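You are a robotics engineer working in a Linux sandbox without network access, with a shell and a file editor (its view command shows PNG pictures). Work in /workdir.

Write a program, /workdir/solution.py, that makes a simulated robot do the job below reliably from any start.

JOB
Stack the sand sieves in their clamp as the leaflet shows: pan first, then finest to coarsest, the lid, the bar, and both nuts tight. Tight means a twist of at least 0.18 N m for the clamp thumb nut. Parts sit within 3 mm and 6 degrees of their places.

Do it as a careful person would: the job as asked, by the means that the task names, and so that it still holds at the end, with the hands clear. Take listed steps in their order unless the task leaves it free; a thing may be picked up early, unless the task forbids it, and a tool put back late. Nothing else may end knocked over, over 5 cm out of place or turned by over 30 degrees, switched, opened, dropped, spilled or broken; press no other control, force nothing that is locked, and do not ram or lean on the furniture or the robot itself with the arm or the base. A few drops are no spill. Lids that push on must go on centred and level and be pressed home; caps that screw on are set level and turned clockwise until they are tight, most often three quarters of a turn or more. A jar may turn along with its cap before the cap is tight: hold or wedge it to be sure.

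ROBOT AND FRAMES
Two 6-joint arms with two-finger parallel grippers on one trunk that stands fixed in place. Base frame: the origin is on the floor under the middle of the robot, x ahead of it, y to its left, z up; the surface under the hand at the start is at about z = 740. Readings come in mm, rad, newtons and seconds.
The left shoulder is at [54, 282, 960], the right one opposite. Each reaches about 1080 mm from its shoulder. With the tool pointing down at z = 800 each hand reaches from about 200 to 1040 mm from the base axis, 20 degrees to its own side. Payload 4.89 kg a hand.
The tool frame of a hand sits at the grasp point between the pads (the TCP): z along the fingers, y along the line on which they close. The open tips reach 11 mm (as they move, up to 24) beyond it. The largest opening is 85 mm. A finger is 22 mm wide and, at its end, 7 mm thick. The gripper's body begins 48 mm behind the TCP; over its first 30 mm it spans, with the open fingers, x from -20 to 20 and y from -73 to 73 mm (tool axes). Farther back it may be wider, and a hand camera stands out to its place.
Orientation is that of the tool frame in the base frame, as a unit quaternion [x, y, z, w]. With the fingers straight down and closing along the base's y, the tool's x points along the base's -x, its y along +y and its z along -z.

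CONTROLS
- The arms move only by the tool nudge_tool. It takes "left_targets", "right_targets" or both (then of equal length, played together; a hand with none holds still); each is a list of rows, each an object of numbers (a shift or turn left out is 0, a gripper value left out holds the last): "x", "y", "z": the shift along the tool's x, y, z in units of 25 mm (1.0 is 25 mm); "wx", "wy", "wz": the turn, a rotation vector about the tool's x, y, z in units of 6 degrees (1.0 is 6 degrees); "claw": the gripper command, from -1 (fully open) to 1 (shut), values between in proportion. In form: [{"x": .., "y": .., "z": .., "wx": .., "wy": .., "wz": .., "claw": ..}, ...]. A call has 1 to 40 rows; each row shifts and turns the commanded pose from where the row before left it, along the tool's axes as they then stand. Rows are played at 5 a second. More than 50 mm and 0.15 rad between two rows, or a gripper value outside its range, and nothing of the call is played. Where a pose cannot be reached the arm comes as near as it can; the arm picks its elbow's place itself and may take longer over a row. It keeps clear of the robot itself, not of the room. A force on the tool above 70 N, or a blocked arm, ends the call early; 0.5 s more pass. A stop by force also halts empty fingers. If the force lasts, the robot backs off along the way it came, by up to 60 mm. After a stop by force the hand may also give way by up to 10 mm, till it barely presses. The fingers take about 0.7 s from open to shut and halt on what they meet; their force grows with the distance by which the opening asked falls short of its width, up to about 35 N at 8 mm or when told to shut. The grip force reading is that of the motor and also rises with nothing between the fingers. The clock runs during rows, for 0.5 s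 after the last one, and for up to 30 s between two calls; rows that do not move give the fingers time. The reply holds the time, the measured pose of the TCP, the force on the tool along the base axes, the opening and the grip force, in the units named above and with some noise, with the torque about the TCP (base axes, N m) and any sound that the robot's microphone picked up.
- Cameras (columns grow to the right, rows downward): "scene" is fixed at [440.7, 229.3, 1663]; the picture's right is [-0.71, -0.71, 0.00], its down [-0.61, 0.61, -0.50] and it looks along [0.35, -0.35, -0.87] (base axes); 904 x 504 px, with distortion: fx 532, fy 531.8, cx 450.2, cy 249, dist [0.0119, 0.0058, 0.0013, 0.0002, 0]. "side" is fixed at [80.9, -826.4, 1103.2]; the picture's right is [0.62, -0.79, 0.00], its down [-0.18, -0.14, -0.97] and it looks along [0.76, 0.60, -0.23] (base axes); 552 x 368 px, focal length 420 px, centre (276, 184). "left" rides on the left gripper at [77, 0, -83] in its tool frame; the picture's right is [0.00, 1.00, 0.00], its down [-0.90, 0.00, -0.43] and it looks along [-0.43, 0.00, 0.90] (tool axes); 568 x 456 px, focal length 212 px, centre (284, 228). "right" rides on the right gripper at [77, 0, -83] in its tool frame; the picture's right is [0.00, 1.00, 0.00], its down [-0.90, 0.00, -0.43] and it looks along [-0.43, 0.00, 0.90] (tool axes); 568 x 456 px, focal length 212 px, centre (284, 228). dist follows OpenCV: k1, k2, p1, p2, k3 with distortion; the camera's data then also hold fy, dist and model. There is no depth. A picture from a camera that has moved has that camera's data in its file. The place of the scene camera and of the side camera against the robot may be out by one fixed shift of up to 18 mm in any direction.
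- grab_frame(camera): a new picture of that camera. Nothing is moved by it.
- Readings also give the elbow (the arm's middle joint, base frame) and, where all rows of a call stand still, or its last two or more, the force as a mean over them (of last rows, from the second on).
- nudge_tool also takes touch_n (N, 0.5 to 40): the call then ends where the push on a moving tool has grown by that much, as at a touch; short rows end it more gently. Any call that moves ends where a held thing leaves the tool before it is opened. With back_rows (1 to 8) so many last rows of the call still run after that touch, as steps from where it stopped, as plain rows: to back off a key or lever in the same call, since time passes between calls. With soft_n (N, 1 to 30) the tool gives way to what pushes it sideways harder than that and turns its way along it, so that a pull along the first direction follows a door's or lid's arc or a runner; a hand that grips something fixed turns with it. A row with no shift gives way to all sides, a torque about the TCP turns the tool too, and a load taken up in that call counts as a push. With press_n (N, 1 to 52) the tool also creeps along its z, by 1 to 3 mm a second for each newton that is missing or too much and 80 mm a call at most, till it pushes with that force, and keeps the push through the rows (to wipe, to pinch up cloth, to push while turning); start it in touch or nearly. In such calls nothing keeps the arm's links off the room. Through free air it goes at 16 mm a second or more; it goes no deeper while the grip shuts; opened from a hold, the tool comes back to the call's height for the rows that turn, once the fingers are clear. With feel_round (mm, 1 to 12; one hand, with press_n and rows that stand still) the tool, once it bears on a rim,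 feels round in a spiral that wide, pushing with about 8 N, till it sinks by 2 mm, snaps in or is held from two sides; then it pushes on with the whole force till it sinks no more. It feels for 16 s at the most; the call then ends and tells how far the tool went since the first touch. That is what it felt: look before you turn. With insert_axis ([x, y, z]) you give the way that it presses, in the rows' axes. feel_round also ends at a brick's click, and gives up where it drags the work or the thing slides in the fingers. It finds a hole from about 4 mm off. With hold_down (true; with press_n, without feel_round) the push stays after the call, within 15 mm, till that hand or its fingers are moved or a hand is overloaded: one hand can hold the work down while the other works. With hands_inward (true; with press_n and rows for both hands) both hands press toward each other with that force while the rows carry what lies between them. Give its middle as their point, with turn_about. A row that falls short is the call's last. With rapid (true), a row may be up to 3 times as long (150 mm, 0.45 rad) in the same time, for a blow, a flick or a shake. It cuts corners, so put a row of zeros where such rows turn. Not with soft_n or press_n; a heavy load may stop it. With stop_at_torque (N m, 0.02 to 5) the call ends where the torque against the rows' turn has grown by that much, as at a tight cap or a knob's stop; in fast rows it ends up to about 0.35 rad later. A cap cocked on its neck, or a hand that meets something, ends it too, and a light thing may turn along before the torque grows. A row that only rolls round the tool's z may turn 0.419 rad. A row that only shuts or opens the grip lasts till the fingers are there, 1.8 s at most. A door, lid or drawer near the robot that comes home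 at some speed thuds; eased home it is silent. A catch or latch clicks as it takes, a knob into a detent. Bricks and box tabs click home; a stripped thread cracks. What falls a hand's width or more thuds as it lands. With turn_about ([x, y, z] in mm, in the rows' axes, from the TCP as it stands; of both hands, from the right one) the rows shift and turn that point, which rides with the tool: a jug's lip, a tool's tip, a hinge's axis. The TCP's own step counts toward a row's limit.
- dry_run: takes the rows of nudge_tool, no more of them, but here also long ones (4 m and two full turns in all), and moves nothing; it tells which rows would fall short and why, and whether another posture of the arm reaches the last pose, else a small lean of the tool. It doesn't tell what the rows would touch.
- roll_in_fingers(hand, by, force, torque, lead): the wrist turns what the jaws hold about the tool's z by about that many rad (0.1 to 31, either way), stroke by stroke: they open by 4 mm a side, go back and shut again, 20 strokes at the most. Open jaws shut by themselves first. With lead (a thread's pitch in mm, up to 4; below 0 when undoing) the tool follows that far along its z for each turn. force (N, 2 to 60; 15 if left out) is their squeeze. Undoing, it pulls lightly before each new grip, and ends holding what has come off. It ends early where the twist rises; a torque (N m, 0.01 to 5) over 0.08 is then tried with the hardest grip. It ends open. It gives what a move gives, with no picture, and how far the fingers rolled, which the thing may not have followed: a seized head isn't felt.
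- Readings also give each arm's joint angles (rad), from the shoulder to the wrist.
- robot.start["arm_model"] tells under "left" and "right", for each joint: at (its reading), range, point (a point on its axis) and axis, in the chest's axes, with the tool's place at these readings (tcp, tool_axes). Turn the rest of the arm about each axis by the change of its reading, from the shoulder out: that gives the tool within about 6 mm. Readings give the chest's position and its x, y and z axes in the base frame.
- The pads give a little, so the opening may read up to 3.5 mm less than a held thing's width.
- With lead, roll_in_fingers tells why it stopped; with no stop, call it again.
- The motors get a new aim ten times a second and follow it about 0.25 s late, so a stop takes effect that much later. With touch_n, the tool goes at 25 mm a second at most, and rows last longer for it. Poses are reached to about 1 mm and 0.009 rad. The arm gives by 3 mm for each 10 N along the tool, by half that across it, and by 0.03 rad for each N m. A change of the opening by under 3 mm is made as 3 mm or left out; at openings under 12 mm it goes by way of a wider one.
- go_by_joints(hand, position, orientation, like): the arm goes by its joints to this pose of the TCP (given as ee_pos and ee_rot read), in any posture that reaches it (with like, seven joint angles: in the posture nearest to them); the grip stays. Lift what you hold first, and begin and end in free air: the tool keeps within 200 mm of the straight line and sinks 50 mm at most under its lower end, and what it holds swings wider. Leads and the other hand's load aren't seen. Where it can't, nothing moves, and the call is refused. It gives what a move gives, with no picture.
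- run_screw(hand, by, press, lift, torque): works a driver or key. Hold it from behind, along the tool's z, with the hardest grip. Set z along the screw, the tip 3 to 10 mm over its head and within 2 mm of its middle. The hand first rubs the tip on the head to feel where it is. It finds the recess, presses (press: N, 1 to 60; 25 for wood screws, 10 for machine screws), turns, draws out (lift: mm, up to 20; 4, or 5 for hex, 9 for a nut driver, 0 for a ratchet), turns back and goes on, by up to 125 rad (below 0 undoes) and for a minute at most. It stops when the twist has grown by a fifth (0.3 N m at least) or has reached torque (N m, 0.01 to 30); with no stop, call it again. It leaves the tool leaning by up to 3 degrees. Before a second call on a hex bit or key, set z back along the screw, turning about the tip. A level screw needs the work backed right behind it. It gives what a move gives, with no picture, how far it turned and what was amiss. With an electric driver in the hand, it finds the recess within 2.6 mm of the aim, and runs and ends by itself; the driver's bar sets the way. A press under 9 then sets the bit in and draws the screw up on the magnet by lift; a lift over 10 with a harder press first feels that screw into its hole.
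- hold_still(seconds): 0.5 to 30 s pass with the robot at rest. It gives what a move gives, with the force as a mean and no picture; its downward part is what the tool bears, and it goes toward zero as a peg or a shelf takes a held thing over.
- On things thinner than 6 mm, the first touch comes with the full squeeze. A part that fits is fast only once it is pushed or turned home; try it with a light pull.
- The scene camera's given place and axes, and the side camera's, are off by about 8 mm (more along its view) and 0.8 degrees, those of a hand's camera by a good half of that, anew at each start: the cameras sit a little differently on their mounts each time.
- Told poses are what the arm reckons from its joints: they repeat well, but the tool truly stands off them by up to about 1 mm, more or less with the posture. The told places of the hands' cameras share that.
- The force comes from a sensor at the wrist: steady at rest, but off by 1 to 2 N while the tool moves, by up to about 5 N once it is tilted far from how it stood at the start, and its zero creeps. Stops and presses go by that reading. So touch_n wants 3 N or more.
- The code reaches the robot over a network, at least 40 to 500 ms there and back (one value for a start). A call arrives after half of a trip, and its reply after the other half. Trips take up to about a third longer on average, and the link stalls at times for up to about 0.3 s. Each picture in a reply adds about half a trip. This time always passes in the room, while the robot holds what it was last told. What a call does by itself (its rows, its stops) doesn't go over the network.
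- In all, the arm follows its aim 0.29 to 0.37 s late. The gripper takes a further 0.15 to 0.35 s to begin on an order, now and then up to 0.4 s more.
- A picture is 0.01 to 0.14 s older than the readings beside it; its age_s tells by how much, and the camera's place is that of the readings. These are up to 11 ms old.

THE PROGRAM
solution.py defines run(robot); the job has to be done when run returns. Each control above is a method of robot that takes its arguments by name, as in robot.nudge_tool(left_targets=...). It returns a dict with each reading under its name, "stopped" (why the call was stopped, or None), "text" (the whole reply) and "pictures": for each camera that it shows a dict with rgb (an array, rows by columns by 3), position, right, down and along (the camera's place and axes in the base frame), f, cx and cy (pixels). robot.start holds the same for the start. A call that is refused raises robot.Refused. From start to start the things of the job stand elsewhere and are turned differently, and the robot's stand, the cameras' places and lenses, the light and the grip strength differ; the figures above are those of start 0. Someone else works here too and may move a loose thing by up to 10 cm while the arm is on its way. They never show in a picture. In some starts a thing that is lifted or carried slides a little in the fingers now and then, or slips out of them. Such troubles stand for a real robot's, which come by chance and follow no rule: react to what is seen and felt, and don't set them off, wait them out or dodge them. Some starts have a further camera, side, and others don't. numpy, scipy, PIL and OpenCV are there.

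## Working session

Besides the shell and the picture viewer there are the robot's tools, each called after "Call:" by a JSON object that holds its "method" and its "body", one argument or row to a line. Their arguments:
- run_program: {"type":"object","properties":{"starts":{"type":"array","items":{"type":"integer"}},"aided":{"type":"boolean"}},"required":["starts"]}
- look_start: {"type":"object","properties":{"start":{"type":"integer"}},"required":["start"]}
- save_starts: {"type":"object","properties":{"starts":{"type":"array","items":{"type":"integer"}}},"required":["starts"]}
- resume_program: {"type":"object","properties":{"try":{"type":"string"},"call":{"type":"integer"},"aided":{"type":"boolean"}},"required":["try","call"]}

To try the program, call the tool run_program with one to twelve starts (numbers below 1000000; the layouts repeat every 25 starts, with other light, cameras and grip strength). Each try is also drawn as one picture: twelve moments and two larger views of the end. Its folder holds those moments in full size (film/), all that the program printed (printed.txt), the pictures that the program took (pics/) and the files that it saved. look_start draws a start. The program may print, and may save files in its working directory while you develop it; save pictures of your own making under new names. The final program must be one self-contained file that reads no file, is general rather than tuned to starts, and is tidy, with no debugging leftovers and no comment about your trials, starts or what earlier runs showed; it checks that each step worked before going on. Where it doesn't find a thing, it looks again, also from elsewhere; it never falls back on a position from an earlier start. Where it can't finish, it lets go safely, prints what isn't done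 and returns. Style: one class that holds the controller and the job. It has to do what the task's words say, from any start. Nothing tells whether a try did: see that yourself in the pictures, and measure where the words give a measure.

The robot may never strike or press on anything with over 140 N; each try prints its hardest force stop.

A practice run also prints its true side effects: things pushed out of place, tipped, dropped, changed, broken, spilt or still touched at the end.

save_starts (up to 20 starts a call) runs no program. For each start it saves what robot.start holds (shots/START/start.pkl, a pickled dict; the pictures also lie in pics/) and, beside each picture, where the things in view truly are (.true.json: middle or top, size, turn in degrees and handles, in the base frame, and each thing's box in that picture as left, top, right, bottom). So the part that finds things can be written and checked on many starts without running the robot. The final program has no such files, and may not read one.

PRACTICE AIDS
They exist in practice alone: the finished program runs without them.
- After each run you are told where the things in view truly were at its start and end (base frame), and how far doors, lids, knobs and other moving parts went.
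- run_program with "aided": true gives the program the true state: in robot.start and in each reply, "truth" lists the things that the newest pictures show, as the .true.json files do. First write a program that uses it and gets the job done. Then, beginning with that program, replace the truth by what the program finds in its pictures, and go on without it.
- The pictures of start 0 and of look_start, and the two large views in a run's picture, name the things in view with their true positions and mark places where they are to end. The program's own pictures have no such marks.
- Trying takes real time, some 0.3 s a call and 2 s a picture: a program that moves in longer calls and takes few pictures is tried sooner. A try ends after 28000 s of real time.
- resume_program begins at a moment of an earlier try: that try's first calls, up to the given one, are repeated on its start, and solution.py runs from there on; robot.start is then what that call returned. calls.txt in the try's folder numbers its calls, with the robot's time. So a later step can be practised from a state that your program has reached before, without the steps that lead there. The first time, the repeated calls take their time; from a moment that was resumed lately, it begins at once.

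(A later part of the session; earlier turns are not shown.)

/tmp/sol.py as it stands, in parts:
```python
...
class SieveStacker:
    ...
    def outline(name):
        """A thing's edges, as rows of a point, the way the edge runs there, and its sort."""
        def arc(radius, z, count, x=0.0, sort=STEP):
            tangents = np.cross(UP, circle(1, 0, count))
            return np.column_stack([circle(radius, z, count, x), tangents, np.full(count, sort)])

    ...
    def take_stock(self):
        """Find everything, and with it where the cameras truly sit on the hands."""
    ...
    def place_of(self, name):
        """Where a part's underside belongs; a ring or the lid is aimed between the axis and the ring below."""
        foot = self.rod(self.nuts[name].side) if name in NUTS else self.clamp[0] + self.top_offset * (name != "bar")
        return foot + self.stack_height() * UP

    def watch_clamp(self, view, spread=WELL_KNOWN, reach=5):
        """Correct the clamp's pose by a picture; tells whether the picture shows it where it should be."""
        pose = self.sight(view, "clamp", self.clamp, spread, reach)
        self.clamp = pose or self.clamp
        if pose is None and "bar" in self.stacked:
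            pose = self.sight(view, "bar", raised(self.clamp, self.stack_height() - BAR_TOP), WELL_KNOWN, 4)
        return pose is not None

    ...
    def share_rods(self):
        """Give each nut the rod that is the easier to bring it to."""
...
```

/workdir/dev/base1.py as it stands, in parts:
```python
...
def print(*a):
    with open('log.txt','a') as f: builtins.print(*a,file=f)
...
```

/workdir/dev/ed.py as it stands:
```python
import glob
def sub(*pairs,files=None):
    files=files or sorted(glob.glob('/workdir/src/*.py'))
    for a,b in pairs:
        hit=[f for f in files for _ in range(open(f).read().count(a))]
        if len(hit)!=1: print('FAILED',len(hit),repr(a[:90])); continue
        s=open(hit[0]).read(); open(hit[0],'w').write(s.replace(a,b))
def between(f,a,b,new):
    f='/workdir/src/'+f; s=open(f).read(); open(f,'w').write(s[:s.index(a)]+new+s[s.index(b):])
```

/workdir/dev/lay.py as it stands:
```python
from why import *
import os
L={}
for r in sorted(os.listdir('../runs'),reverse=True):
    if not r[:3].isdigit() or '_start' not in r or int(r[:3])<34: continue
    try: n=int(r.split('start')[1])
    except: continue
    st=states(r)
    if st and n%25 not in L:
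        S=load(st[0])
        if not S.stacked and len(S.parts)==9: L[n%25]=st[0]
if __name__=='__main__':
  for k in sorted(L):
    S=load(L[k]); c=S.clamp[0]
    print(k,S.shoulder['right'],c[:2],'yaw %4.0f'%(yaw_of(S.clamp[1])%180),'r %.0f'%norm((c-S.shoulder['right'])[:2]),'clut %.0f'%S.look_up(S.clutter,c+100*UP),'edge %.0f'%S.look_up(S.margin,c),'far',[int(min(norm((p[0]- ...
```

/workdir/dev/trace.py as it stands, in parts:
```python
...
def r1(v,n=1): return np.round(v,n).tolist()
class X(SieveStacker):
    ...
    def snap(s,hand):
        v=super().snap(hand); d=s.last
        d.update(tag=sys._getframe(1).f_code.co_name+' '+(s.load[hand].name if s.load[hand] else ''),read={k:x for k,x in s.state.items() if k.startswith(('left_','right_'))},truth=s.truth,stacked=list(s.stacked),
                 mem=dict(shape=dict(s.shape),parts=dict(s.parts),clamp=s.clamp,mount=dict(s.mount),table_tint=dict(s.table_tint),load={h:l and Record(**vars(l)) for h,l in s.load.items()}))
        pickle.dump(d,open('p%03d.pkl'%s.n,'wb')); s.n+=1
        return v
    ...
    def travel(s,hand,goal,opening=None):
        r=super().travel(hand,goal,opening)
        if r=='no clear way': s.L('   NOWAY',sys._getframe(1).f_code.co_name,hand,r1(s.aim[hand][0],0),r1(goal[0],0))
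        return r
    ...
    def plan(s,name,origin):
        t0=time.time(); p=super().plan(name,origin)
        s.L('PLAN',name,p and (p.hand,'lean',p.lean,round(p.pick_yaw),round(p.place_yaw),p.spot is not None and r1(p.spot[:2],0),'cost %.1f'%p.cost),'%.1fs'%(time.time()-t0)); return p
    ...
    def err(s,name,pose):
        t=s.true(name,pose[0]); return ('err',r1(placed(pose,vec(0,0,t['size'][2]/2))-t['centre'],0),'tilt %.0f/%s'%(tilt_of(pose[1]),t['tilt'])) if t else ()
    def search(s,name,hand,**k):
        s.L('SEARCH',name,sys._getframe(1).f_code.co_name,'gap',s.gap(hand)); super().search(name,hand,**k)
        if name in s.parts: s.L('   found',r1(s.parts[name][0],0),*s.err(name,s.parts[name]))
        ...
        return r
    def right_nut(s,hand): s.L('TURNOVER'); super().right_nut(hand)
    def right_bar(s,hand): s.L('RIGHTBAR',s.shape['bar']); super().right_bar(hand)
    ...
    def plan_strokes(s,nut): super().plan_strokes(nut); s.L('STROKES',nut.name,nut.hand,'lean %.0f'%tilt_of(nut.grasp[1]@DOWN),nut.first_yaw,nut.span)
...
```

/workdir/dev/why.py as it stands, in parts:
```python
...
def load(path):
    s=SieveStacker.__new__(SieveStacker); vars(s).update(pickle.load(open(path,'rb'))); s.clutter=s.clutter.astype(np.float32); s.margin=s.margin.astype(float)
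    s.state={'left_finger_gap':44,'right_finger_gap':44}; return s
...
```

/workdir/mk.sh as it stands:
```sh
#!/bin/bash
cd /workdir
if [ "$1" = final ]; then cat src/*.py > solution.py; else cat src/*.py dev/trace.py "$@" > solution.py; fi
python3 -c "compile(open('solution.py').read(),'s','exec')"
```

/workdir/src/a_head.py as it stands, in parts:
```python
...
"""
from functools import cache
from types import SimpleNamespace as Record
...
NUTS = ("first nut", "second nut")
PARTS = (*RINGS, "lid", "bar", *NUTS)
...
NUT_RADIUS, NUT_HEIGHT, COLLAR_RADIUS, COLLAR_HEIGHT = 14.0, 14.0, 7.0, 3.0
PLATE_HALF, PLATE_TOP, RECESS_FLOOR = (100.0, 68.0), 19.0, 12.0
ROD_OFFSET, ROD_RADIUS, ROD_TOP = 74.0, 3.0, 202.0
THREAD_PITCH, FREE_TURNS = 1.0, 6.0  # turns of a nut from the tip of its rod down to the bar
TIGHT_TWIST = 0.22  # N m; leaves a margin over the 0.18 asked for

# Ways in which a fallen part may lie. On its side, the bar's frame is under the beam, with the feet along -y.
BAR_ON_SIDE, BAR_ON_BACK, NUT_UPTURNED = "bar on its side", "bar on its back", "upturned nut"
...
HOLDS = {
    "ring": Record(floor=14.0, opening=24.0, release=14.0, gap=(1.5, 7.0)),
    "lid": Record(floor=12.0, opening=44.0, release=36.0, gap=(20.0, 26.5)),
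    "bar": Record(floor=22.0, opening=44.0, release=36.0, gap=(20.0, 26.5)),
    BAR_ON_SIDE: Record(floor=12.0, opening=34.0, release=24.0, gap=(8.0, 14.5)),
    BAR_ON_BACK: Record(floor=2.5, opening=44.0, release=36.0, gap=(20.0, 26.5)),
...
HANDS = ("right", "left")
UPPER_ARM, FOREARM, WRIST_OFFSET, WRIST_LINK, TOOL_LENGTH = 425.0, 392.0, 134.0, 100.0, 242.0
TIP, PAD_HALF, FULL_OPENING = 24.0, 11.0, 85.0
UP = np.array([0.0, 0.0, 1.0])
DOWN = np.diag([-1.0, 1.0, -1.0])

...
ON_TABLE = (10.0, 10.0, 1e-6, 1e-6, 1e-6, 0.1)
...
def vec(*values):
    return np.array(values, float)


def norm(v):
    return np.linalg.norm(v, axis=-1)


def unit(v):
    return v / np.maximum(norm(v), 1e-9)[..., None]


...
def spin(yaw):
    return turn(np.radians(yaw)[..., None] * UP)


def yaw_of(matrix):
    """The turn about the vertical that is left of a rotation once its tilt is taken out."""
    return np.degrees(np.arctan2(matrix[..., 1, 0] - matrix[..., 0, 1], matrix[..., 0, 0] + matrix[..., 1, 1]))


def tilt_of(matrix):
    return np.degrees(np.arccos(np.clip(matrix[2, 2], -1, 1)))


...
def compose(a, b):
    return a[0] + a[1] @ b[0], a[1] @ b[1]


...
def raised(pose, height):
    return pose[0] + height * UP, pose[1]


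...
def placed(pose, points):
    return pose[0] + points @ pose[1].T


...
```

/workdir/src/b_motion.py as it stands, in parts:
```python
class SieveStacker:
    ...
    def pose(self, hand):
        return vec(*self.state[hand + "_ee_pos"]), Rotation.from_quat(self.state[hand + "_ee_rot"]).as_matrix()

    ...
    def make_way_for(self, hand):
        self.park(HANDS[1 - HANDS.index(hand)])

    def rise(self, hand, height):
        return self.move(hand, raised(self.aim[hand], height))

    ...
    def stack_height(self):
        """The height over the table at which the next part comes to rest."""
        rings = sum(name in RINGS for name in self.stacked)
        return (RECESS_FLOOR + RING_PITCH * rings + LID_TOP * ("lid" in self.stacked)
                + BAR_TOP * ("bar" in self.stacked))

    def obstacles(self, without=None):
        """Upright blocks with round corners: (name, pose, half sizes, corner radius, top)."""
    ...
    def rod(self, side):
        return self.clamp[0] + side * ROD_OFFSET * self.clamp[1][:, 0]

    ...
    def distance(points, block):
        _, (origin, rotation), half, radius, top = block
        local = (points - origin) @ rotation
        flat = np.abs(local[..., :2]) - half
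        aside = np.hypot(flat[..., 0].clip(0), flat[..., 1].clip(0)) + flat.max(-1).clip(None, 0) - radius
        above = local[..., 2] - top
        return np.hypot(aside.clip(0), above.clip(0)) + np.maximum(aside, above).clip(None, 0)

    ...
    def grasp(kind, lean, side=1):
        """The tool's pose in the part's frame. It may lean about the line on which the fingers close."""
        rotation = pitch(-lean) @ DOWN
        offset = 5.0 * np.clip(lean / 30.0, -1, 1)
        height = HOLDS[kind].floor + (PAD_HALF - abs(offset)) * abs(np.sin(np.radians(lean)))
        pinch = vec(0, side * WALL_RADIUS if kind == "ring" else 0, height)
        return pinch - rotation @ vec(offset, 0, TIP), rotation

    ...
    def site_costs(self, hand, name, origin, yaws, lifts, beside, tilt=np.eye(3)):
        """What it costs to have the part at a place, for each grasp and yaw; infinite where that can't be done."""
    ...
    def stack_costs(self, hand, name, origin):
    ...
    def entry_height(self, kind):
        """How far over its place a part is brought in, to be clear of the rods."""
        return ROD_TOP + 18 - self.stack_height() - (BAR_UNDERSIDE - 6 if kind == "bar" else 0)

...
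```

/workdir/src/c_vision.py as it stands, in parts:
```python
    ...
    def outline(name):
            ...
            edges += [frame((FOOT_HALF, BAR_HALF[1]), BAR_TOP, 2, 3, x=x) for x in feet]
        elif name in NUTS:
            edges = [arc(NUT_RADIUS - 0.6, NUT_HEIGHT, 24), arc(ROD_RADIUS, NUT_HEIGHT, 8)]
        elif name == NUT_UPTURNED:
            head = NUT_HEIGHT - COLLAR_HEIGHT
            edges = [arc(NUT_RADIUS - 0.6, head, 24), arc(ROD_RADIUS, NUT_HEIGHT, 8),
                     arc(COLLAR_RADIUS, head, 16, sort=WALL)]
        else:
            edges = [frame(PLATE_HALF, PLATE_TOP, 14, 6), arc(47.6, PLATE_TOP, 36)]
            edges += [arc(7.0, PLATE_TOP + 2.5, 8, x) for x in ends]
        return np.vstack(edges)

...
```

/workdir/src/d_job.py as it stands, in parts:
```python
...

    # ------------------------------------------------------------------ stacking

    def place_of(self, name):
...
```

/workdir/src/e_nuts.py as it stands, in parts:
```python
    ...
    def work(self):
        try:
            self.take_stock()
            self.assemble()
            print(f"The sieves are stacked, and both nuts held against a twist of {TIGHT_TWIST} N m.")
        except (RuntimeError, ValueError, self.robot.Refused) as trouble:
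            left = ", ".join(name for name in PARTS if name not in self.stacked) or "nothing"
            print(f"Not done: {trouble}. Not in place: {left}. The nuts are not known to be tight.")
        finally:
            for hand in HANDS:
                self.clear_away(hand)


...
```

```bash
cd /workdir; grep -H "PLAN bar" runs/03[89]*/log.txt | sed 's/.*start\([0-9]*\).*PLAN bar/\1/' | awk '{print $1,$2,$4,$5,$6,$7,$8,$9}' | paste - - | cut -c1-150; grep -c "SEARCH clamp" runs/0[234]*/log.txt | grep -v ":0"; grep -H "SEARCH.* take" runs/0[34]*/log.txt | cut -c1-100 | head -20; cd dev; python3 - <<'E'
from ed import *
sub(('from functools import cache','from copy import copy\nfrom functools import cache'),
('PLATE_HALF, PLATE_TOP, RECESS_FLOOR = (100.0, 68.0), 19.0, 12.0','PLATE_HALF, PLATE_TOP, RECESS_FLOOR, RECESS_RADIUS = (100.0, 68.0), 19.0, 12.0, 47.6'),
('arc(47.6, PLATE_TOP, 36)','arc(RECESS_RADIUS, PLATE_TOP, 36)'),
('TIGHT_TWIST = 0.22  # N m; leaves a margin over the 0.18 asked for\n','TIGHT_TWIST = 0.22  # N m; leaves a margin over the 0.18 asked for\nCLAMP_DRAW = 35.0  # how far a clamp at the end of the arms\' reach is drawn nearer\n'),
('''    # ------------------------------------------------------------------ stacking
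''','''    # ------------------------------------------------------------------ a clamp that stands too far off

    def clamp_in_reach(self):
        """Whether, with a little to spare, some hand will be able to fit the bar and to turn each nut."""
        later = copy(self)
        later.clamp = (self.clamp[0] + vec(6, 0, 0), self.clamp[1])
        for name, side, yaws_needed in (("bar", 0, 1), (NUTS[0], -1, 7), (NUTS[0], 1, 7)):
            later.stacked = PARTS[:PARTS.index(name)]
            origin = later.rod(side) + later.stack_height() * UP
            costs = np.vstack([later.stack_costs(hand, name, origin)[1] for hand in HANDS])
            if np.isfinite(costs).sum(1).max() < yaws_needed:
                return False
        return True

    def find_clamp(self, hand):
        if not self.watch_clamp(self.snap(hand), ON_TABLE, 12):
            self.search("clamp", hand)

    def draw_clamp(self, hand, way):
        """Hook the shut fingers into the empty clamp's recess and slide the clamp over the table."""
        start, yaws, height, lead = self.clamp, np.arange(-170.0, 171, 10), self.entry_height("ring"), 12.0
        origin = start[0] + (RECESS_RADIUS - PAD_HALF - lead) * unit(way) + RECESS_FLOOR * UP
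        grasps = self.grasps(NUTS[0])
        costs = self.site_costs(hand, NUTS[0], origin, yaws, np.linspace(0, height, 8), ("table", "plate", "stack"))
        i, j = np.unravel_index(np.argmin(costs + [[3 * grasp.cost] for grasp in grasps]), costs.shape)
        tool = compose((origin, spin(yaws[j])), grasps[i].pose)
        self.make_way_for(hand)
        if not np.isfinite(costs[i, j]) or self.travel(hand, raised(tool, height), 0):
            return
        self.find_clamp(hand)
        if norm(self.clamp[0] - start[0]) > 4 or norm(self.aim[hand][0] - raised(tool, height)[0]) > 4:
            return
        if not (self.move(hand, raised(tool, 20), 5, touch_n=6) or self.move(hand, tool, 2, touch_n=5)):
            self.move(hand, (tool[0] + way + lead * unit(way), tool[1]), 3, free=False)
            self.move(hand, (self.aim[hand][0] - lead * unit(way), tool[1]), 3, free=False)
            self.clamp = (self.clamp[0] + (self.pose(hand)[0] - tool[0]) * (1, 1, 0), self.clamp[1])
        self.rise(hand, tool[0][2] + height - self.aim[hand][0][2])
        self.find_clamp(hand)

    def fetch_clamp(self):
        """Draw the clamp a little nearer if the work on its rods would be out of reach."""
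        hand = min(HANDS, key=lambda h: norm(self.shoulder[h] - self.clamp[0]))
        goal = self.clamp[0] + CLAMP_DRAW * unit((self.shoulder[hand] - self.clamp[0]) * (1, 1, 0))
        for _ in range(4):
            if self.clamp_in_reach() or norm(goal - self.clamp[0]) < 8:
                return
            self.draw_clamp(hand, goal - self.clamp[0])

    # ------------------------------------------------------------------ stacking
'''),
('''            self.take_stock()
''','''            self.take_stock()
            self.fetch_clamp()
'''))
sub(('    def right_nut(s,hand):','''    def draw_clamp(s,hand,way):
        s.L('DRAW',hand,r1(way),r1(s.clamp[0])); s.drawing=True; super().draw_clamp(hand,way); s.drawing=False; s.L('   drawn',r1(s.clamp[0]),'%.1f'%yaw_of(s.clamp[1]),'lean %.0f yaw %.0f'%(tilt_of(s.aim[hand][1]@DOWN),yaw_of(s.aim[hand][1]@DOWN)),*s.err('clamp',s.clamp))
    def move(s,hand,*a,**k):
        r=super().move(hand,*a,**k)
        if getattr(s,'drawing',0): s.L('     at',r1(s.pose(hand)[0]),s.state[hand+'_ft_force'])
        return r
    def right_nut(s,hand):'''),files=['trace.py'])
E
cat > mc2.py <<'E'
from lay import *
from multiprocessing import Pool
import collections
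def f(seed):
    rng=np.random.default_rng(seed); k=rng.choice(sorted(L)); S=load(L[k])
    d=vec(rng.uniform(-45,30),rng.uniform(-80,80),0); S.shoulder={h:p+d for h,p in S.shoulder.items()}
    for _ in range(30):
        c0,b0=S.clamp,S.parts['bar']
        S.clamp=(c0[0],spin(rng.uniform(0,180) if rng.random()<.5 else rng.normal(90,12))); S.parts['bar']=(b0[0],spin(rng.uniform(0,180)))
        pb=placed(S.parts['bar'],S.outline('bar')[:,:3]*(1,1,0)); pc=placed(S.clamp,S.outline('clamp')[:,:3]*(1,1,0))
        if all(S.distance(pb,b).min()>25 for b in S.obstacles('bar')) and all(S.distance(pc,b).min()>25 for b in S.obstacles() if b[0] in PARTS): break
        S.clamp,S.parts['bar']=c0,b0
    r=norm((S.clamp[0]-S.shoulder['right'])[:2]); notes=[]
    if not S.clamp_in_reach():
        h=min(HANDS,key=lambda h:norm(S.shoulder[h]-S.clamp[0])); notes.append('draw')
        S.clamp=(S.clamp[0]+CLAMP_DRAW*unit((S.shoulder[h]-S.clamp[0])*(1,1,0)),S.clamp[1])
    for n in PARTS:
        if n==NUTS[0]: S.share_rods()
        for hop in range(4):
            t=S.plan(n,S.place_of(n))
            if t is None or t.spot is None: break
            S.parts[n]=(t.spot,spin(t.place_yaw))
        if t is None or t.spot is not None:
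            notes.append('FAIL %s hop%d far %.0f'%(n,hop,min(norm((S.parts[n][0]-s)[:2]) for s in S.shoulder.values()))); break
        if n=='bar' and (abs(t.lean)>=38 or t.cost>7): notes.append('bar %s %d'%(t.hand,t.lean))
        del S.parts[n]; S.stacked.append(n)
        if n in NUTS:
            try: S.plan_strokes(S.nuts[n]); ln=round(tilt_of(S.nuts[n].grasp[1]@DOWN)); notes+=['nutlean %d'%ln]*(ln>31)
            except RuntimeError: notes.append('FAIL strokes'); break
    return seed,k,round(r),round(yaw_of(S.clamp[1])),notes
if __name__=='__main__':
    R=Pool(4).map(f,range(int(sys.argv[1])))
    print(np.percentile([r[2] for r in R],[50,90,100]),collections.Counter(n for r in R for n in r[4] if 'FAIL' not in n))
    for r in R:
        if any('FAIL' in n for n in r[4]): print(*r)
E
OMP_NUM_THREADS=1 timeout 560 python3 mc2.py 300
```

```text
300 ('left', 20, 265, 0, [800.0, 0.0], 'cost	300 ('right', 0, 0, 90, False, 'cost 0.6')
301 ('right', 10, 85, 23, False, 'cost 1.2')	302 ('right', 0, 277, 0, False, 'cost 0.5')
303 ('right', 0, 281, 82, False, 'cost 1.1')	304 ('right', 0, 290, 282, False, 'cost 0.9')
305 ('right', 0, 284, 80, False, 'cost 1.6')	306 ('right', 10, 70, 310, False, 'cost 1.6')
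307 ('right', 10, 58, 2, False, 'cost 1.0')	308 ('right', 20, 274, 97, False, 'cost 6.1')
309 ('right', 10, 323, 74, False, 'cost 1.4')	310 ('right', 30, 307, 93, False, 'cost 6.6')
311 ('right', 0, 291, 93, False, 'cost 1.1')	312 ('right', 10, -2, 9, False, 'cost 0.8')
313 ('right', 10, 96, 52, False, 'cost 1.6')	314 ('right', -15, 356, 90, False, 'cost 4.5')
315 ('right', 20, 266, 84, False, 'cost 3.7')	316 ('right', 30, 79, 86, False, 'cost 4.1')
317 ('right', 10, 114, 63, False, 'cost 2.3')	318 ('right', 20, 103, 5, False, 'cost 3.2')
319 ('right', 20, 277, 76, False, 'cost 3.0')	330 ('right', 0, 284, 80, False, 'cost 1.7')
332 ('right', 10, 58, 2, False, 'cost 1.0')	337 ('right', 10, -2, 9, False, 'cost 0.8')
341 ('right', 30, 79, 86, False, 'cost 4.1')	
runs/023_start82/log.txt:1
runs/024_start82/log.txt:1
runs/034_start211/log.txt:1
runs/033_start152/log.txt:[130 t234 p39] SEARCH green take gap 24.1
runs/033_start155/log.txt:[205 t372 p58] SEARCH yellow take gap 24.0
runs/033_start155/log.txt:[216 t391 p63] SEARCH yellow take gap 24.4
runs/033_start155/log.txt:[227 t411 p68] SEARCH yellow take gap 24.4
runs/033_start155/log.txt:[238 t431 p73] SEARCH yellow take gap 24.4
runs/033_start155/log.txt:[249 t452 p78] SEARCH yellow take gap 23.5
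runs/033_start155/log.txt:[260 t472 p83] SEARCH yellow take gap 24.4
runs/033_start155/log.txt:[271 t493 p88] SEARCH yellow take gap 24.4
runs/033_start155/log.txt:[282 t513 p93] SEARCH yellow take gap 23.5
runs/033_start155/log.txt:[293 t533 p98] SEARCH yellow take gap 24.0
runs/033_start155/log.txt:[304 t553 p103] SEARCH yellow take gap 23.5
runs/033_start155/log.txt:[313 t570 p107] SEARCH yellow take gap 24.4
runs/033_start155/log.txt:[324 t589 p112] SEARCH yellow take gap 23.5
runs/037_start202/log.txt:[124 t204 p34] SEARCH yellow take gap 24.0
runs/037_start203/log.txt:[65 t115 p20] SEARCH blue take gap 24.0
runs/037_start206/log.txt:[304 t502 p79] SEARCH bar take gap 44.4
runs/037_start211/log.txt:[249 t423 p65] SEARCH bar take gap 44.4
runs/037_start211/log.txt:[258 t450 p69] SEARCH bar take gap 44.4
runs/038_start301/log.txt:[62 t124 p20] SEARCH blue take gap 24.1
runs/038_start303/log.txt:[32 t66 p13] SEARCH pan take gap 24.4
```

```bash
cd /workdir; nproc; cat > dev/x10.py <<'E'
def run(robot):
    s=X(robot); s.take_stock(); s.L('in reach',s.clamp_in_reach()); s.clamp_in_reach=lambda: False
    s.fetch_clamp()
E
./mk.sh dev/x10.py
```

```text
2
```

Call:
{"method": "run_program", "body": {
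  "starts": [24,16,7,10],
  "aided": true
}}

```text
start 24: the program ran to its end; ended at 199 s after 83 calls; force stops 0; side effects: none; picture: runs/044_start24/film.png
truly, at the start (base frame, mm): sieve clamp middle [908.0, -206.0, 841.0], turned 104.0 degrees; catch pan middle [757.0, -428.0, 757.0], turned -65.0 degrees; blue sieve middle [949.0, 15.0, 757.0], turned 1.0 degrees; green sieve middle [714.0, -597.0, 757.0], turned -1.0 degrees; yellow sieve middle [792.0, 85.0, 757.0], turned 81.0 degrees; red sieve middle [961.0, -475.0, 757.0], turned 25.0 degrees; sieve lid middle [701.0, -56.0, 753.0], turned -20.0 degrees; clamp bar middle [703.0, -186.0, 757.0], turned 166.0 degrees; clamp thumb nut middle [853.0, 198.0, 747.0], turned -53.0 degrees; clamp thumb nut middle [808.0, -583.0, 747.0], turned -175.0 degrees
truly, at the end (base frame, mm): sieve clamp middle [878.0, -213.0, 841.0], turned 104.0 degrees; catch pan middle [757.0, -428.0, 757.0], turned -65.0 degrees; blue sieve middle [949.0, 15.0, 757.0], turned 1.0 degrees; green sieve middle [714.0, -597.0, 757.0], turned -1.0 degrees; yellow sieve middle [792.0, 85.0, 757.0], turned 81.0 degrees; red sieve middle [961.0, -475.0, 757.0], turned 25.0 degrees; sieve lid middle [701.0, -56.0, 753.0], turned -20.0 degrees; clamp bar middle [703.0, -186.0, 757.0], turned 166.0 degrees; clamp thumb nut middle [853.0, 198.0, 747.0], turned -53.0 degrees; clamp thumb nut middle [808.0, -583.0, 747.0], turned -175.0 degrees; sieve leaflet middle [1157.0, -206.0, 873.0], turned -90.0 degrees

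start 16: the program ran to its end; ended at 77 s after 35 calls; force stops 0; side effects: none; picture: runs/044_start16/film.png
truly, at the start (base frame, mm): sieve clamp middle [913.0, -143.0, 841.0], turned 86.0 degrees; catch pan middle [707.0, -370.0, 757.0], turned -12.0 degrees; blue sieve middle [950.0, 57.0, 757.0], turned -90.0 degrees; green sieve middle [950.0, -554.0, 757.0], turned -88.0 degrees; yellow sieve middle [750.0, 283.0, 757.0], turned -14.0 degrees; red sieve middle [898.0, -365.0, 757.0], turned -13.0 degrees; sieve lid middle [746.0, 58.0, 753.0], turned 148.0 degrees; clamp bar middle [742.0, -133.0, 757.0], turned -101.0 degrees; clamp thumb nut middle [881.0, 190.0, 747.0], turned -142.0 degrees; clamp thumb nut middle [820.0, -518.0, 747.0], turned -21.0 degrees
truly, at the end (base frame, mm): sieve clamp middle [887.0, -152.0, 841.0], turned 86.0 degrees; catch pan middle [707.0, -370.0, 757.0], turned -12.0 degrees; blue sieve middle [950.0, 57.0, 757.0], turned -90.0 degrees; green sieve middle [950.0, -554.0, 757.0], turned -88.0 degrees; yellow sieve middle [750.0, 283.0, 757.0], turned -14.0 degrees; red sieve middle [898.0, -365.0, 757.0], turned -13.0 degrees; sieve lid middle [746.0, 58.0, 753.0], turned 148.0 degrees; clamp bar middle [742.0, -133.0, 757.0], turned -101.0 degrees; clamp thumb nut middle [881.0, 190.0, 747.0], turned -142.0 degrees; clamp thumb nut middle [820.0, -518.0, 747.0], turned -21.0 degrees; sieve leaflet middle [1179.0, -91.0, 873.0], turned -93.0 degrees

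start 7: the program ran to its end; ended at 98 s after 43 calls; force stops 0; side effects: none; picture: runs/044_start7/film.png
truly, at the start (base frame, mm): sieve clamp middle [887.0, -148.0, 841.0], turned 2.0 degrees; catch pan middle [721.0, -322.0, 757.0], turned 99.0 degrees; blue sieve middle [999.0, 85.0, 757.0], turned -83.0 degrees; green sieve middle [745.0, -529.0, 757.0], turned -157.0 degrees; yellow sieve middle [838.0, 250.0, 757.0], turned 122.0 degrees; red sieve middle [941.0, -329.0, 757.0], turned -94.0 degrees; sieve lid middle [752.0, 8.0, 753.0], turned 87.0 degrees; clamp bar middle [697.0, -154.0, 757.0], turned -122.0 degrees; clamp thumb nut middle [874.0, 18.0, 747.0], turned -159.0 degrees; clamp thumb nut middle [895.0, -585.0, 747.0], turned 130.0 degrees
truly, at the end (base frame, mm): sieve clamp middle [859.0, -157.0, 841.0], turned 1.0 degrees; catch pan middle [721.0, -322.0, 757.0], turned 99.0 degrees; blue sieve middle [999.0, 85.0, 757.0], turned -83.0 degrees; green sieve middle [745.0, -529.0, 757.0], turned -157.0 degrees; yellow sieve middle [838.0, 250.0, 757.0], turned 122.0 degrees; red sieve middle [941.0, -329.0, 757.0], turned -94.0 degrees; sieve lid middle [752.0, 8.0, 753.0], turned 87.0 degrees; clamp bar middle [697.0, -154.0, 757.0], turned -122.0 degrees; clamp thumb nut middle [874.0, 18.0, 747.0], turned -159.0 degrees; clamp thumb nut middle [895.0, -585.0, 747.0], turned 130.0 degrees; sieve leaflet middle [1160.0, -264.0, 873.0], turned -86.0 degrees

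start 10: the program ran to its end; ended at 111 s after 43 calls; force stops 0; side effects: none; picture: runs/044_start10/film.png
truly, at the start (base frame, mm): sieve clamp middle [921.0, -237.0, 841.0], turned -87.0 degrees; catch pan middle [758.0, -430.0, 757.0], turned 134.0 degrees; blue sieve middle [947.0, 30.0, 757.0], turned -120.0 degrees; green sieve middle [853.0, -632.0, 757.0], turned -28.0 degrees; yellow sieve middle [751.0, 186.0, 757.0], turned -158.0 degrees; red sieve middle [965.0, -436.0, 757.0], turned -18.0 degrees; sieve lid middle [773.0, -26.0, 753.0], turned 62.0 degrees; clamp bar middle [767.0, -242.0, 757.0], turned -53.0 degrees; clamp thumb nut middle [948.0, 181.0, 747.0], turned -170.0 degrees; clamp thumb nut middle [964.0, -543.0, 747.0], turned -126.0 degrees
truly, at the end (base frame, mm): sieve clamp middle [891.0, -243.0, 841.0], turned -87.0 degrees; catch pan middle [758.0, -430.0, 757.0], turned 134.0 degrees; blue sieve middle [947.0, 30.0, 757.0], turned -120.0 degrees; green sieve middle [853.0, -632.0, 757.0], turned -28.0 degrees; yellow sieve middle [751.0, 186.0, 757.0], turned -158.0 degrees; red sieve middle [965.0, -436.0, 757.0], turned -18.0 degrees; sieve lid middle [773.0, -26.0, 753.0], turned 62.0 degrees; clamp bar middle [767.0, -242.0, 757.0], turned -53.0 degrees; clamp thumb nut middle [948.0, 181.0, 747.0], turned -170.0 degrees; clamp thumb nut middle [964.0, -543.0, 747.0], turned -126.0 degrees; sieve leaflet middle [1235.0, -156.0, 873.0], turned -88.0 degrees
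```

```bash
cd /workdir; for f in runs/044*/log.txt; do echo $f; grep -v register $f | cut -c1-200; done
```

```text
runs/044_start10/log.txt
[26 t53 p11] in reach True
[26 t53 p11] DRAW right [-34.2, -7.3, 0.0] [921.5, -236.2, 740.0]
[30 t74 p12]      at [896.0, -240.3, 800.9] [-0.3, 0.0, 1.1]
[31 t78 p12]      at [894.9, -241.2, 779.7] [-0.4, 0.3, 0.9]
[32 t82 p12]      at [851.5, -250.0, 784.5] [3.6, 1.7, 8.9]
[33 t84 p12]      at [861.3, -248.0, 779.5] [-0.6, 0.0, 1.0]
[34 t87 p12]      at [860.6, -248.1, 987.0] [-0.4, 0.1, 0.1]
[35 t87 p13]    see watch_clamp clamp OK q0.80 n136 d [0.7, -7.9, 0.0] [-0.0, 0.0, -0.3] at [896.1, -241.4, 740.0] tilt 0.0 true [896.0, -242.0, 841.0] 0 -87.0
[35 t87 p13]    drawn [896.1, -241.4, 740.0] 92.9 lean 10 yaw 0 err [0.0, 1.0, 0.0] tilt 0/0
[35 t87 p13] DRAW right [-8.9, -2.1, -0.0] [896.1, -241.4, 740.0]
[38 t100 p14]      at [872.4, -246.6, 800.1] [0.1, 0.3, 1.3]
[39 t103 p14]      at [872.4, -247.5, 778.7] [0.0, 0.5, 1.1]
[40 t106 p14]      at [856.5, -251.1, 779.5] [15.9, 4.2, -0.7]
[41 t108 p14]      at [862.9, -249.4, 777.8] [0.1, 0.3, 0.6]
[42 t111 p14]      at [862.5, -249.5, 985.8] [-0.1, 0.5, 0.2]
[43 t111 p15]    see watch_clamp clamp OK q0.81 n125 d [0.7, -4.7, 0.0] [-0.0, -0.0, -0.1] at [891.3, -242.6, 740.0] tilt 0.0 true [891.0, -243.0, 841.0] 0 -87.0
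[43 t111 p15]    drawn [891.3, -242.6, 740.0] 92.8 lean 0 yaw 60 err [0.0, 0.0, 0.0] tilt 0/0
runs/044_start16/log.txt
[26 t46 p11] in reach True
[26 t46 p11] DRAW right [-33.3, -10.8, 0.0] [912.4, -143.2, 740.0]
[30 t66 p12]      at [885.7, -148.9, 799.8] [-0.1, 1.1, 0.8]
[31 t69 p12]      at [886.6, -149.6, 779.9] [-0.4, 0.9, 1.1]
[32 t72 p12]      at [843.0, -164.5, 784.7] [4.3, 1.8, 6.4]
[33 t74 p12]      at [852.5, -161.4, 780.2] [0.2, 1.0, 0.3]
[34 t77 p12]      at [852.4, -161.1, 988.6] [0.1, 0.3, 0.6]
[35 t77 p13]    see watch_clamp clamp OK q0.83 n141 d [3.1, -7.6, 0.0] [-0.0, -0.0, -0.2] at [886.5, -151.2, 740.0] tilt 0.0 true [887.0, -152.0, 841.0] 0 86.0
[35 t77 p13]    drawn [886.5, -151.2, 740.0] 85.7 lean 10 yaw -10 err [-0.0, 1.0, 0.0] tilt 0/0
runs/044_start24/log.txt
[52 t106 p23] in reach False
[52 t106 p23] DRAW right [-33.9, -8.6, 0.0] [908.0, -205.3, 740.0]
[56 t127 p24]      at [884.8, -212.2, 800.4] [-0.1, -0.9, 0.4]
[57 t130 p24]      at [884.6, -211.3, 778.9] [0.0, -0.2, 0.7]
[58 t134 p24]      at [839.6, -223.0, 782.8] [2.7, 1.4, 6.2]
[59 t136 p24]      at [849.0, -221.0, 782.7] [-5.8, -2.4, 9.3]
[60 t139 p24]      at [849.4, -220.1, 986.6] [0.5, -0.3, -0.1]
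[61 t139 p25]    see watch_clamp clamp NO q0.29 n46 d [1.4, -3.2, -0.0] [0.0, 0.0, 0.3] at [875.6, -212.8, 740.0] tilt 0.0 true [896.0, -208.0, 841.0] 0 105.0
[61 t139 p25] SEARCH clamp find_clamp gap 0.0
[67 t151 p28]    drawn [895.6, -207.8, 740.0] 104.4 lean 20 yaw -31 err [-0.0, 0.0, 0.0] tilt 0/0
[67 t151 p28] DRAW right [-21.5, -6.1, -0.0] [895.6, -207.8, 740.0]
[70 t164 p29]      at [871.2, -215.2, 800.5] [-0.1, -0.2, -0.3]
[71 t167 p29]      at [872.0, -214.3, 778.4] [-0.2, -0.6, 1.1]
[72 t170 p29]      at [840.5, -223.7, 782.6] [3.5, 0.9, 5.5]
[73 t172 p29]      at [850.4, -220.3, 778.3] [-0.5, -1.0, 0.1]
[74 t175 p29]      at [851.1, -220.2, 986.5] [0.0, -0.5, -0.8]
[75 t175 p30]    see watch_clamp clamp OK q0.89 n142 d [1.1, -9.1, 0.0] [-0.0, 0.0, -0.2] at [883.1, -210.2, 740.0] tilt 0.0 true [883.0, -211.0, 841.0] 0 104.0
[75 t175 p30]    drawn [883.1, -210.2, 740.0] 104.2 lean 0 yaw -30 err [0.0, 1.0, 0.0] tilt 0/0
[75 t175 p30] DRAW right [-9.0, -3.7, -0.0] [883.1, -210.2, 740.0]
[78 t188 p31]      at [860.1, -219.5, 796.4] [0.4, 0.1, 0.7]
[79 t191 p31]      at [860.2, -219.6, 778.5] [-0.1, -1.0, 0.3]
[80 t194 p31]      at [844.3, -225.1, 779.4] [13.7, 6.0, -2.7]
[81 t196 p31]      at [850.8, -223.3, 778.5] [-0.2, -0.1, 0.1]
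[82 t199 p31]      at [850.9, -223.7, 987.0] [-0.1, -0.2, -1.0]
[83 t199 p32]    see watch_clamp clamp OK q0.90 n142 d [0.6, -4.7, 0.0] [-0.0, -0.0, -0.2] at [877.7, -212.0, 740.0] tilt 0.0 true [878.0, -213.0, 841.0] 0 104.0
[83 t199 p32]    drawn [877.7, -212.0, 740.0] 104.0 lean 0 yaw 70 err [-0.0, 1.0, 0.0] tilt 0/0
runs/044_start7/log.txt
[26 t46 p11] in reach True
[26 t46 p11] DRAW right [-33.3, -10.9, 0.0] [887.1, -148.9, 740.0]
[30 t66 p12]      at [863.7, -157.1, 800.4] [0.0, 0.0, 0.4]
[31 t68 p12]      at [864.0, -156.8, 778.1] [-0.2, -0.2, 0.6]
[32 t72 p12]      at [823.0, -174.1, 783.0] [11.4, -5.4, 6.2]
[33 t74 p12]      at [830.5, -169.1, 782.8] [-3.6, -4.8, 10.5]
[34 t77 p12]      at [830.2, -167.8, 985.7] [-0.3, 0.0, -0.4]
[35 t77 p13]    see watch_clamp clamp OK q0.86 n133 d [14.7, 8.2, 0.0] [0.0, -0.0, -0.1] at [868.4, -152.1, 740.0] tilt 0.0 true [868.0, -152.0, 841.0] 0 2.0
[35 t77 p13]    drawn [868.4, -152.1, 740.0] 1.6 lean 0 yaw 20 err [0.0, -0.0, 0.0] tilt 0/0
[35 t77 p13] DRAW right [-14.6, -7.6, -0.0] [868.4, -152.1, 740.0]
[38 t87 p14]      at [847.2, -164.0, 800.8] [-0.2, 0.1, 0.5]
[39 t90 p14]      at [846.4, -162.4, 777.7] [0.2, 0.2, 0.8]
[40 t93 p14]      at [826.6, -172.8, 779.4] [16.0, 8.4, 0.7]
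[41 t94 p14]      at [832.3, -170.1, 777.1] [-0.4, -0.1, 0.7]
[42 t97 p14]      at [832.2, -170.2, 985.6] [-0.6, 0.2, -0.3]
[43 t97 p15]    see watch_clamp clamp OK q0.89 n141 d [5.6, 1.0, 0.0] [0.0, -0.0, -0.2] at [859.7, -157.5, 740.0] tilt 0.0 true [859.0, -157.0, 841.0] 0 1.0
[43 t97 p15]    drawn [859.7, -157.5, 740.0] 1.5 lean 0 yaw 20 err [1.0, -0.0, 0.0] tilt 0/0
```

```bash
cd /workdir/dev; python3 - <<'E'
from ed import *
sub(('''        if not (self.move(hand, raised(tool, 20), 5, touch_n=6) or self.move(hand, tool, 2, touch_n=5)):
            self.move(hand, (tool[0] + way + lead * unit(way), tool[1]), 3, free=False)
''','''        if not (self.move(hand, raised(tool, 20), 5, touch_n=6) or self.move(hand, tool, 2, touch_n=5)):
            pressed = raised(tool, -HOLDS["nut"].floor - 2)
            self.move(hand, pressed, 1, free=False)
            self.move(hand, (pressed[0] + way + lead * unit(way), tool[1]), 3, free=False)
'''),
('"""Hook the shut fingers into the empty clamp\'s recess and slide the clamp over the table."""','"""Set the shut fingers on the floor of the clamp\'s empty recess, and slide the clamp by the recess\'s wall."""'))
E
cd ..; ./mk.sh dev/x10.py
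```

```text
(no output)
```

Call:
{"method": "run_program", "body": {
  "starts": [24,7,10],
  "aided": true
}}

```text
start 24: the program ran to its end; ended at 144 s after 62 calls; force stops 0; side effects: none; picture: runs/045_start24/film.png
truly, at the start (base frame, mm): sieve clamp middle [908.0, -206.0, 841.0], turned 104.0 degrees; catch pan middle [757.0, -428.0, 757.0], turned -65.0 degrees; blue sieve middle [949.0, 15.0, 757.0], turned 1.0 degrees; green sieve middle [714.0, -597.0, 757.0], turned -1.0 degrees; yellow sieve middle [792.0, 85.0, 757.0], turned 81.0 degrees; red sieve middle [961.0, -475.0, 757.0], turned 25.0 degrees; sieve lid middle [701.0, -56.0, 753.0], turned -20.0 degrees; clamp bar middle [703.0, -186.0, 757.0], turned 166.0 degrees; clamp thumb nut middle [853.0, 198.0, 747.0], turned -53.0 degrees; clamp thumb nut middle [808.0, -583.0, 747.0], turned -175.0 degrees
truly, at the end (base frame, mm): sieve clamp middle [880.0, -211.0, 841.0], turned 104.0 degrees; catch pan middle [757.0, -428.0, 757.0], turned -65.0 degrees; blue sieve middle [949.0, 15.0, 757.0], turned 1.0 degrees; green sieve middle [714.0, -597.0, 757.0], turned -1.0 degrees; yellow sieve middle [792.0, 85.0, 757.0], turned 81.0 degrees; red sieve middle [961.0, -475.0, 757.0], turned 25.0 degrees; sieve lid middle [701.0, -56.0, 753.0], turned -20.0 degrees; clamp bar middle [703.0, -186.0, 757.0], turned 166.0 degrees; clamp thumb nut middle [853.0, 198.0, 747.0], turned -53.0 degrees; clamp thumb nut middle [808.0, -583.0, 747.0], turned -175.0 degrees; sieve leaflet middle [1157.0, -206.0, 873.0], turned -90.0 degrees

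start 7: the program ran to its end; ended at 79 s after 36 calls; force stops 0; side effects: none; picture: runs/045_start7/film.png
truly, at the start (base frame, mm): sieve clamp middle [887.0, -148.0, 841.0], turned 2.0 degrees; catch pan middle [721.0, -322.0, 757.0], turned 99.0 degrees; blue sieve middle [999.0, 85.0, 757.0], turned -83.0 degrees; green sieve middle [745.0, -529.0, 757.0], turned -157.0 degrees; yellow sieve middle [838.0, 250.0, 757.0], turned 122.0 degrees; red sieve middle [941.0, -329.0, 757.0], turned -94.0 degrees; sieve lid middle [752.0, 8.0, 753.0], turned 87.0 degrees; clamp bar middle [697.0, -154.0, 757.0], turned -122.0 degrees; clamp thumb nut middle [874.0, 18.0, 747.0], turned -159.0 degrees; clamp thumb nut middle [895.0, -585.0, 747.0], turned 130.0 degrees
truly, at the end (base frame, mm): sieve clamp middle [858.0, -157.0, 841.0], turned 1.0 degrees; catch pan middle [721.0, -322.0, 757.0], turned 99.0 degrees; blue sieve middle [999.0, 85.0, 757.0], turned -83.0 degrees; green sieve middle [745.0, -529.0, 757.0], turned -157.0 degrees; yellow sieve middle [838.0, 250.0, 757.0], turned 122.0 degrees; red sieve middle [941.0, -329.0, 757.0], turned -94.0 degrees; sieve lid middle [752.0, 8.0, 753.0], turned 87.0 degrees; clamp bar middle [697.0, -154.0, 757.0], turned -122.0 degrees; clamp thumb nut middle [874.0, 18.0, 747.0], turned -159.0 degrees; clamp thumb nut middle [895.0, -585.0, 747.0], turned 130.0 degrees; sieve leaflet middle [1160.0, -264.0, 873.0], turned -86.0 degrees

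start 10: the program ran to its end; ended at 89 s after 36 calls; force stops 0; side effects: none; picture: runs/045_start10/film.png
truly, at the start (base frame, mm): sieve clamp middle [921.0, -237.0, 841.0], turned -87.0 degrees; catch pan middle [758.0, -430.0, 757.0], turned 134.0 degrees; blue sieve middle [947.0, 30.0, 757.0], turned -120.0 degrees; green sieve middle [853.0, -632.0, 757.0], turned -28.0 degrees; yellow sieve middle [751.0, 186.0, 757.0], turned -158.0 degrees; red sieve middle [965.0, -436.0, 757.0], turned -18.0 degrees; sieve lid middle [773.0, -26.0, 753.0], turned 62.0 degrees; clamp bar middle [767.0, -242.0, 757.0], turned -53.0 degrees; clamp thumb nut middle [948.0, 181.0, 747.0], turned -170.0 degrees; clamp thumb nut middle [964.0, -543.0, 747.0], turned -126.0 degrees
truly, at the end (base frame, mm): sieve clamp middle [894.0, -243.0, 841.0], turned -87.0 degrees; catch pan middle [758.0, -430.0, 757.0], turned 134.0 degrees; blue sieve middle [947.0, 30.0, 757.0], turned -120.0 degrees; green sieve middle [853.0, -632.0, 757.0], turned -28.0 degrees; yellow sieve middle [751.0, 186.0, 757.0], turned -158.0 degrees; red sieve middle [965.0, -436.0, 757.0], turned -18.0 degrees; sieve lid middle [773.0, -26.0, 753.0], turned 62.0 degrees; clamp bar middle [767.0, -242.0, 757.0], turned -53.0 degrees; clamp thumb nut middle [948.0, 181.0, 747.0], turned -170.0 degrees; clamp thumb nut middle [964.0, -543.0, 747.0], turned -126.0 degrees; sieve leaflet middle [1235.0, -156.0, 873.0], turned -88.0 degrees
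```

```bash
cd /workdir; for f in runs/045*/log.txt; do echo $f; grep -v register $f | cut -c1-200; done; cd dev; (OMP_NUM_THREADS=1 nohup python3 mc2.py 240 > /tmp/mc2.txt 2>&1 &)
```

```text
runs/045_start10/log.txt
[26 t53 p11] in reach True
[26 t53 p11] DRAW right [-34.2, -7.3, 0.0] [921.5, -236.3, 740.0]
[30 t74 p12]      at [896.3, -243.1, 799.7] [-0.4, -0.1, 1.2]
[31 t78 p12]      at [894.2, -240.4, 779.6] [-0.2, 0.0, 0.5]
[32 t79 p12]      at [894.9, -240.8, 776.5] [-0.6, 0.4, 3.0]
[33 t84 p12]      at [855.0, -249.5, 779.5] [18.3, 5.5, 5.1]
[34 t85 p12]      at [859.9, -248.3, 776.5] [-3.3, 0.3, 2.7]
[35 t88 p12]      at [860.7, -248.2, 987.5] [-0.5, -0.1, -0.3]
[36 t88 p13]    see watch_clamp clamp OK q0.80 n136 d [0.3, -7.2, 0.0] [-0.0, 0.0, -0.1] at [893.9, -242.2, 740.0] tilt 0.0 true [894.0, -243.0, 841.0] 0 -87.0
[36 t88 p13]    drawn [893.9, -242.2, 740.0] 93.1 lean 10 yaw -0 err [-0.0, 1.0, 0.0] tilt 0/0
runs/045_start24/log.txt
[52 t106 p23] in reach False
[52 t106 p23] DRAW right [-33.9, -8.6, 0.0] [908.1, -205.3, 740.0]
[56 t130 p24]      at [883.8, -212.3, 800.2] [0.3, -1.1, 0.2]
[57 t133 p24]      at [885.1, -211.6, 777.9] [-0.2, -0.2, 0.1]
[58 t135 p24]      at [884.2, -210.7, 774.7] [-1.0, -0.7, 1.4]
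[59 t139 p24]      at [845.0, -221.3, 776.9] [16.7, 3.7, 1.9]
[60 t140 p24]      at [850.8, -219.6, 774.8] [-1.9, 0.0, 2.4]
[61 t144 p24]      at [851.6, -218.9, 986.4] [0.1, -0.2, -0.1]
[62 t144 p25]    see watch_clamp clamp OK q0.90 n142 d [1.8, -6.2, 0.0] [-0.0, 0.0, -0.0] at [880.1, -210.5, 740.0] tilt 0.0 true [880.0, -211.0, 841.0] 0 104.0
[62 t144 p25]    drawn [880.1, -210.5, 740.0] 104.3 lean 0 yaw -30 err [0.0, 1.0, 0.0] tilt 0/0
runs/045_start7/log.txt
[26 t45 p11] in reach True
[26 t45 p11] DRAW right [-33.3, -10.9, 0.0] [887.0, -148.9, 740.0]
[30 t66 p12]      at [864.2, -156.6, 796.5] [-0.2, 0.2, 0.8]
[31 t68 p12]      at [863.8, -156.9, 778.8] [-0.2, 0.2, 0.4]
[32 t70 p12]      at [863.8, -156.8, 774.9] [-0.5, 0.2, 1.8]
[33 t74 p12]      at [823.5, -170.8, 775.9] [19.0, 1.8, 0.9]
[34 t76 p12]      at [830.2, -167.8, 775.0] [-4.0, -0.7, 4.0]
[35 t78 p12]      at [830.7, -168.0, 986.3] [-0.7, 0.3, -0.5]
[36 t78 p13]    see watch_clamp clamp OK q0.89 n141 d [4.3, 2.2, -0.0] [0.0, -0.0, -0.2] at [857.5, -157.4, 740.0] tilt 0.0 true [858.0, -157.0, 841.0] 0 1.0
[36 t78 p13]    drawn [857.5, -157.4, 740.0] 1.5 lean 0 yaw 20 err [-0.0, -0.0, 0.0] tilt 0/0
```

```bash
cd /workdir/dev; python3 - <<'E'
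from ed import *
sub(('''            pressed = raised(tool, -HOLDS["nut"].floor - 2)
            self.move(hand, pressed, 1, free=False)
            self.move(hand, (pressed[0] + way + lead * unit(way), tool[1]), 3, free=False)
            self.move(hand, (self.aim[hand][0] - lead * unit(way), tool[1]), 3, free=False)
''','''            pressed, slack = raised(tool, -HOLDS["nut"].floor - 3.5), (lead + ARM_GIVE) * unit(way)
            self.move(hand, pressed, 1, free=False)
            self.move(hand, (pressed[0] + way + slack, tool[1]), 3, free=False)
            self.move(hand, (self.aim[hand][0] - slack, tool[1]), 3, free=False)
'''),
('TIP, PAD_HALF, FULL_OPENING = 24.0, 11.0, 85.0\n','TIP, PAD_HALF, FULL_OPENING = 24.0, 11.0, 85.0\nARM_GIVE = 6.0  # how far the arm lags behind its aim while it slides the clamp\n'))
E
sleep 540; cat /tmp/mc2.txt
```

```text
[856. 903. 947.] Counter({'draw': 15, 'bar right 38': 7, 'bar left 46': 7, 'bar left 38': 4, 'nutlean 38': 3, 'nutlean 46': 2, 'bar right -45': 1})
26 18 868 106 ['FAIL second nut hop0 far 951']
142 0 864 90 ['FAIL bar hop0 far 1010']
186 0 817 90 ['FAIL bar hop0 far 961']
190 6 884 118 ['FAIL lid hop0 far 1079']
```

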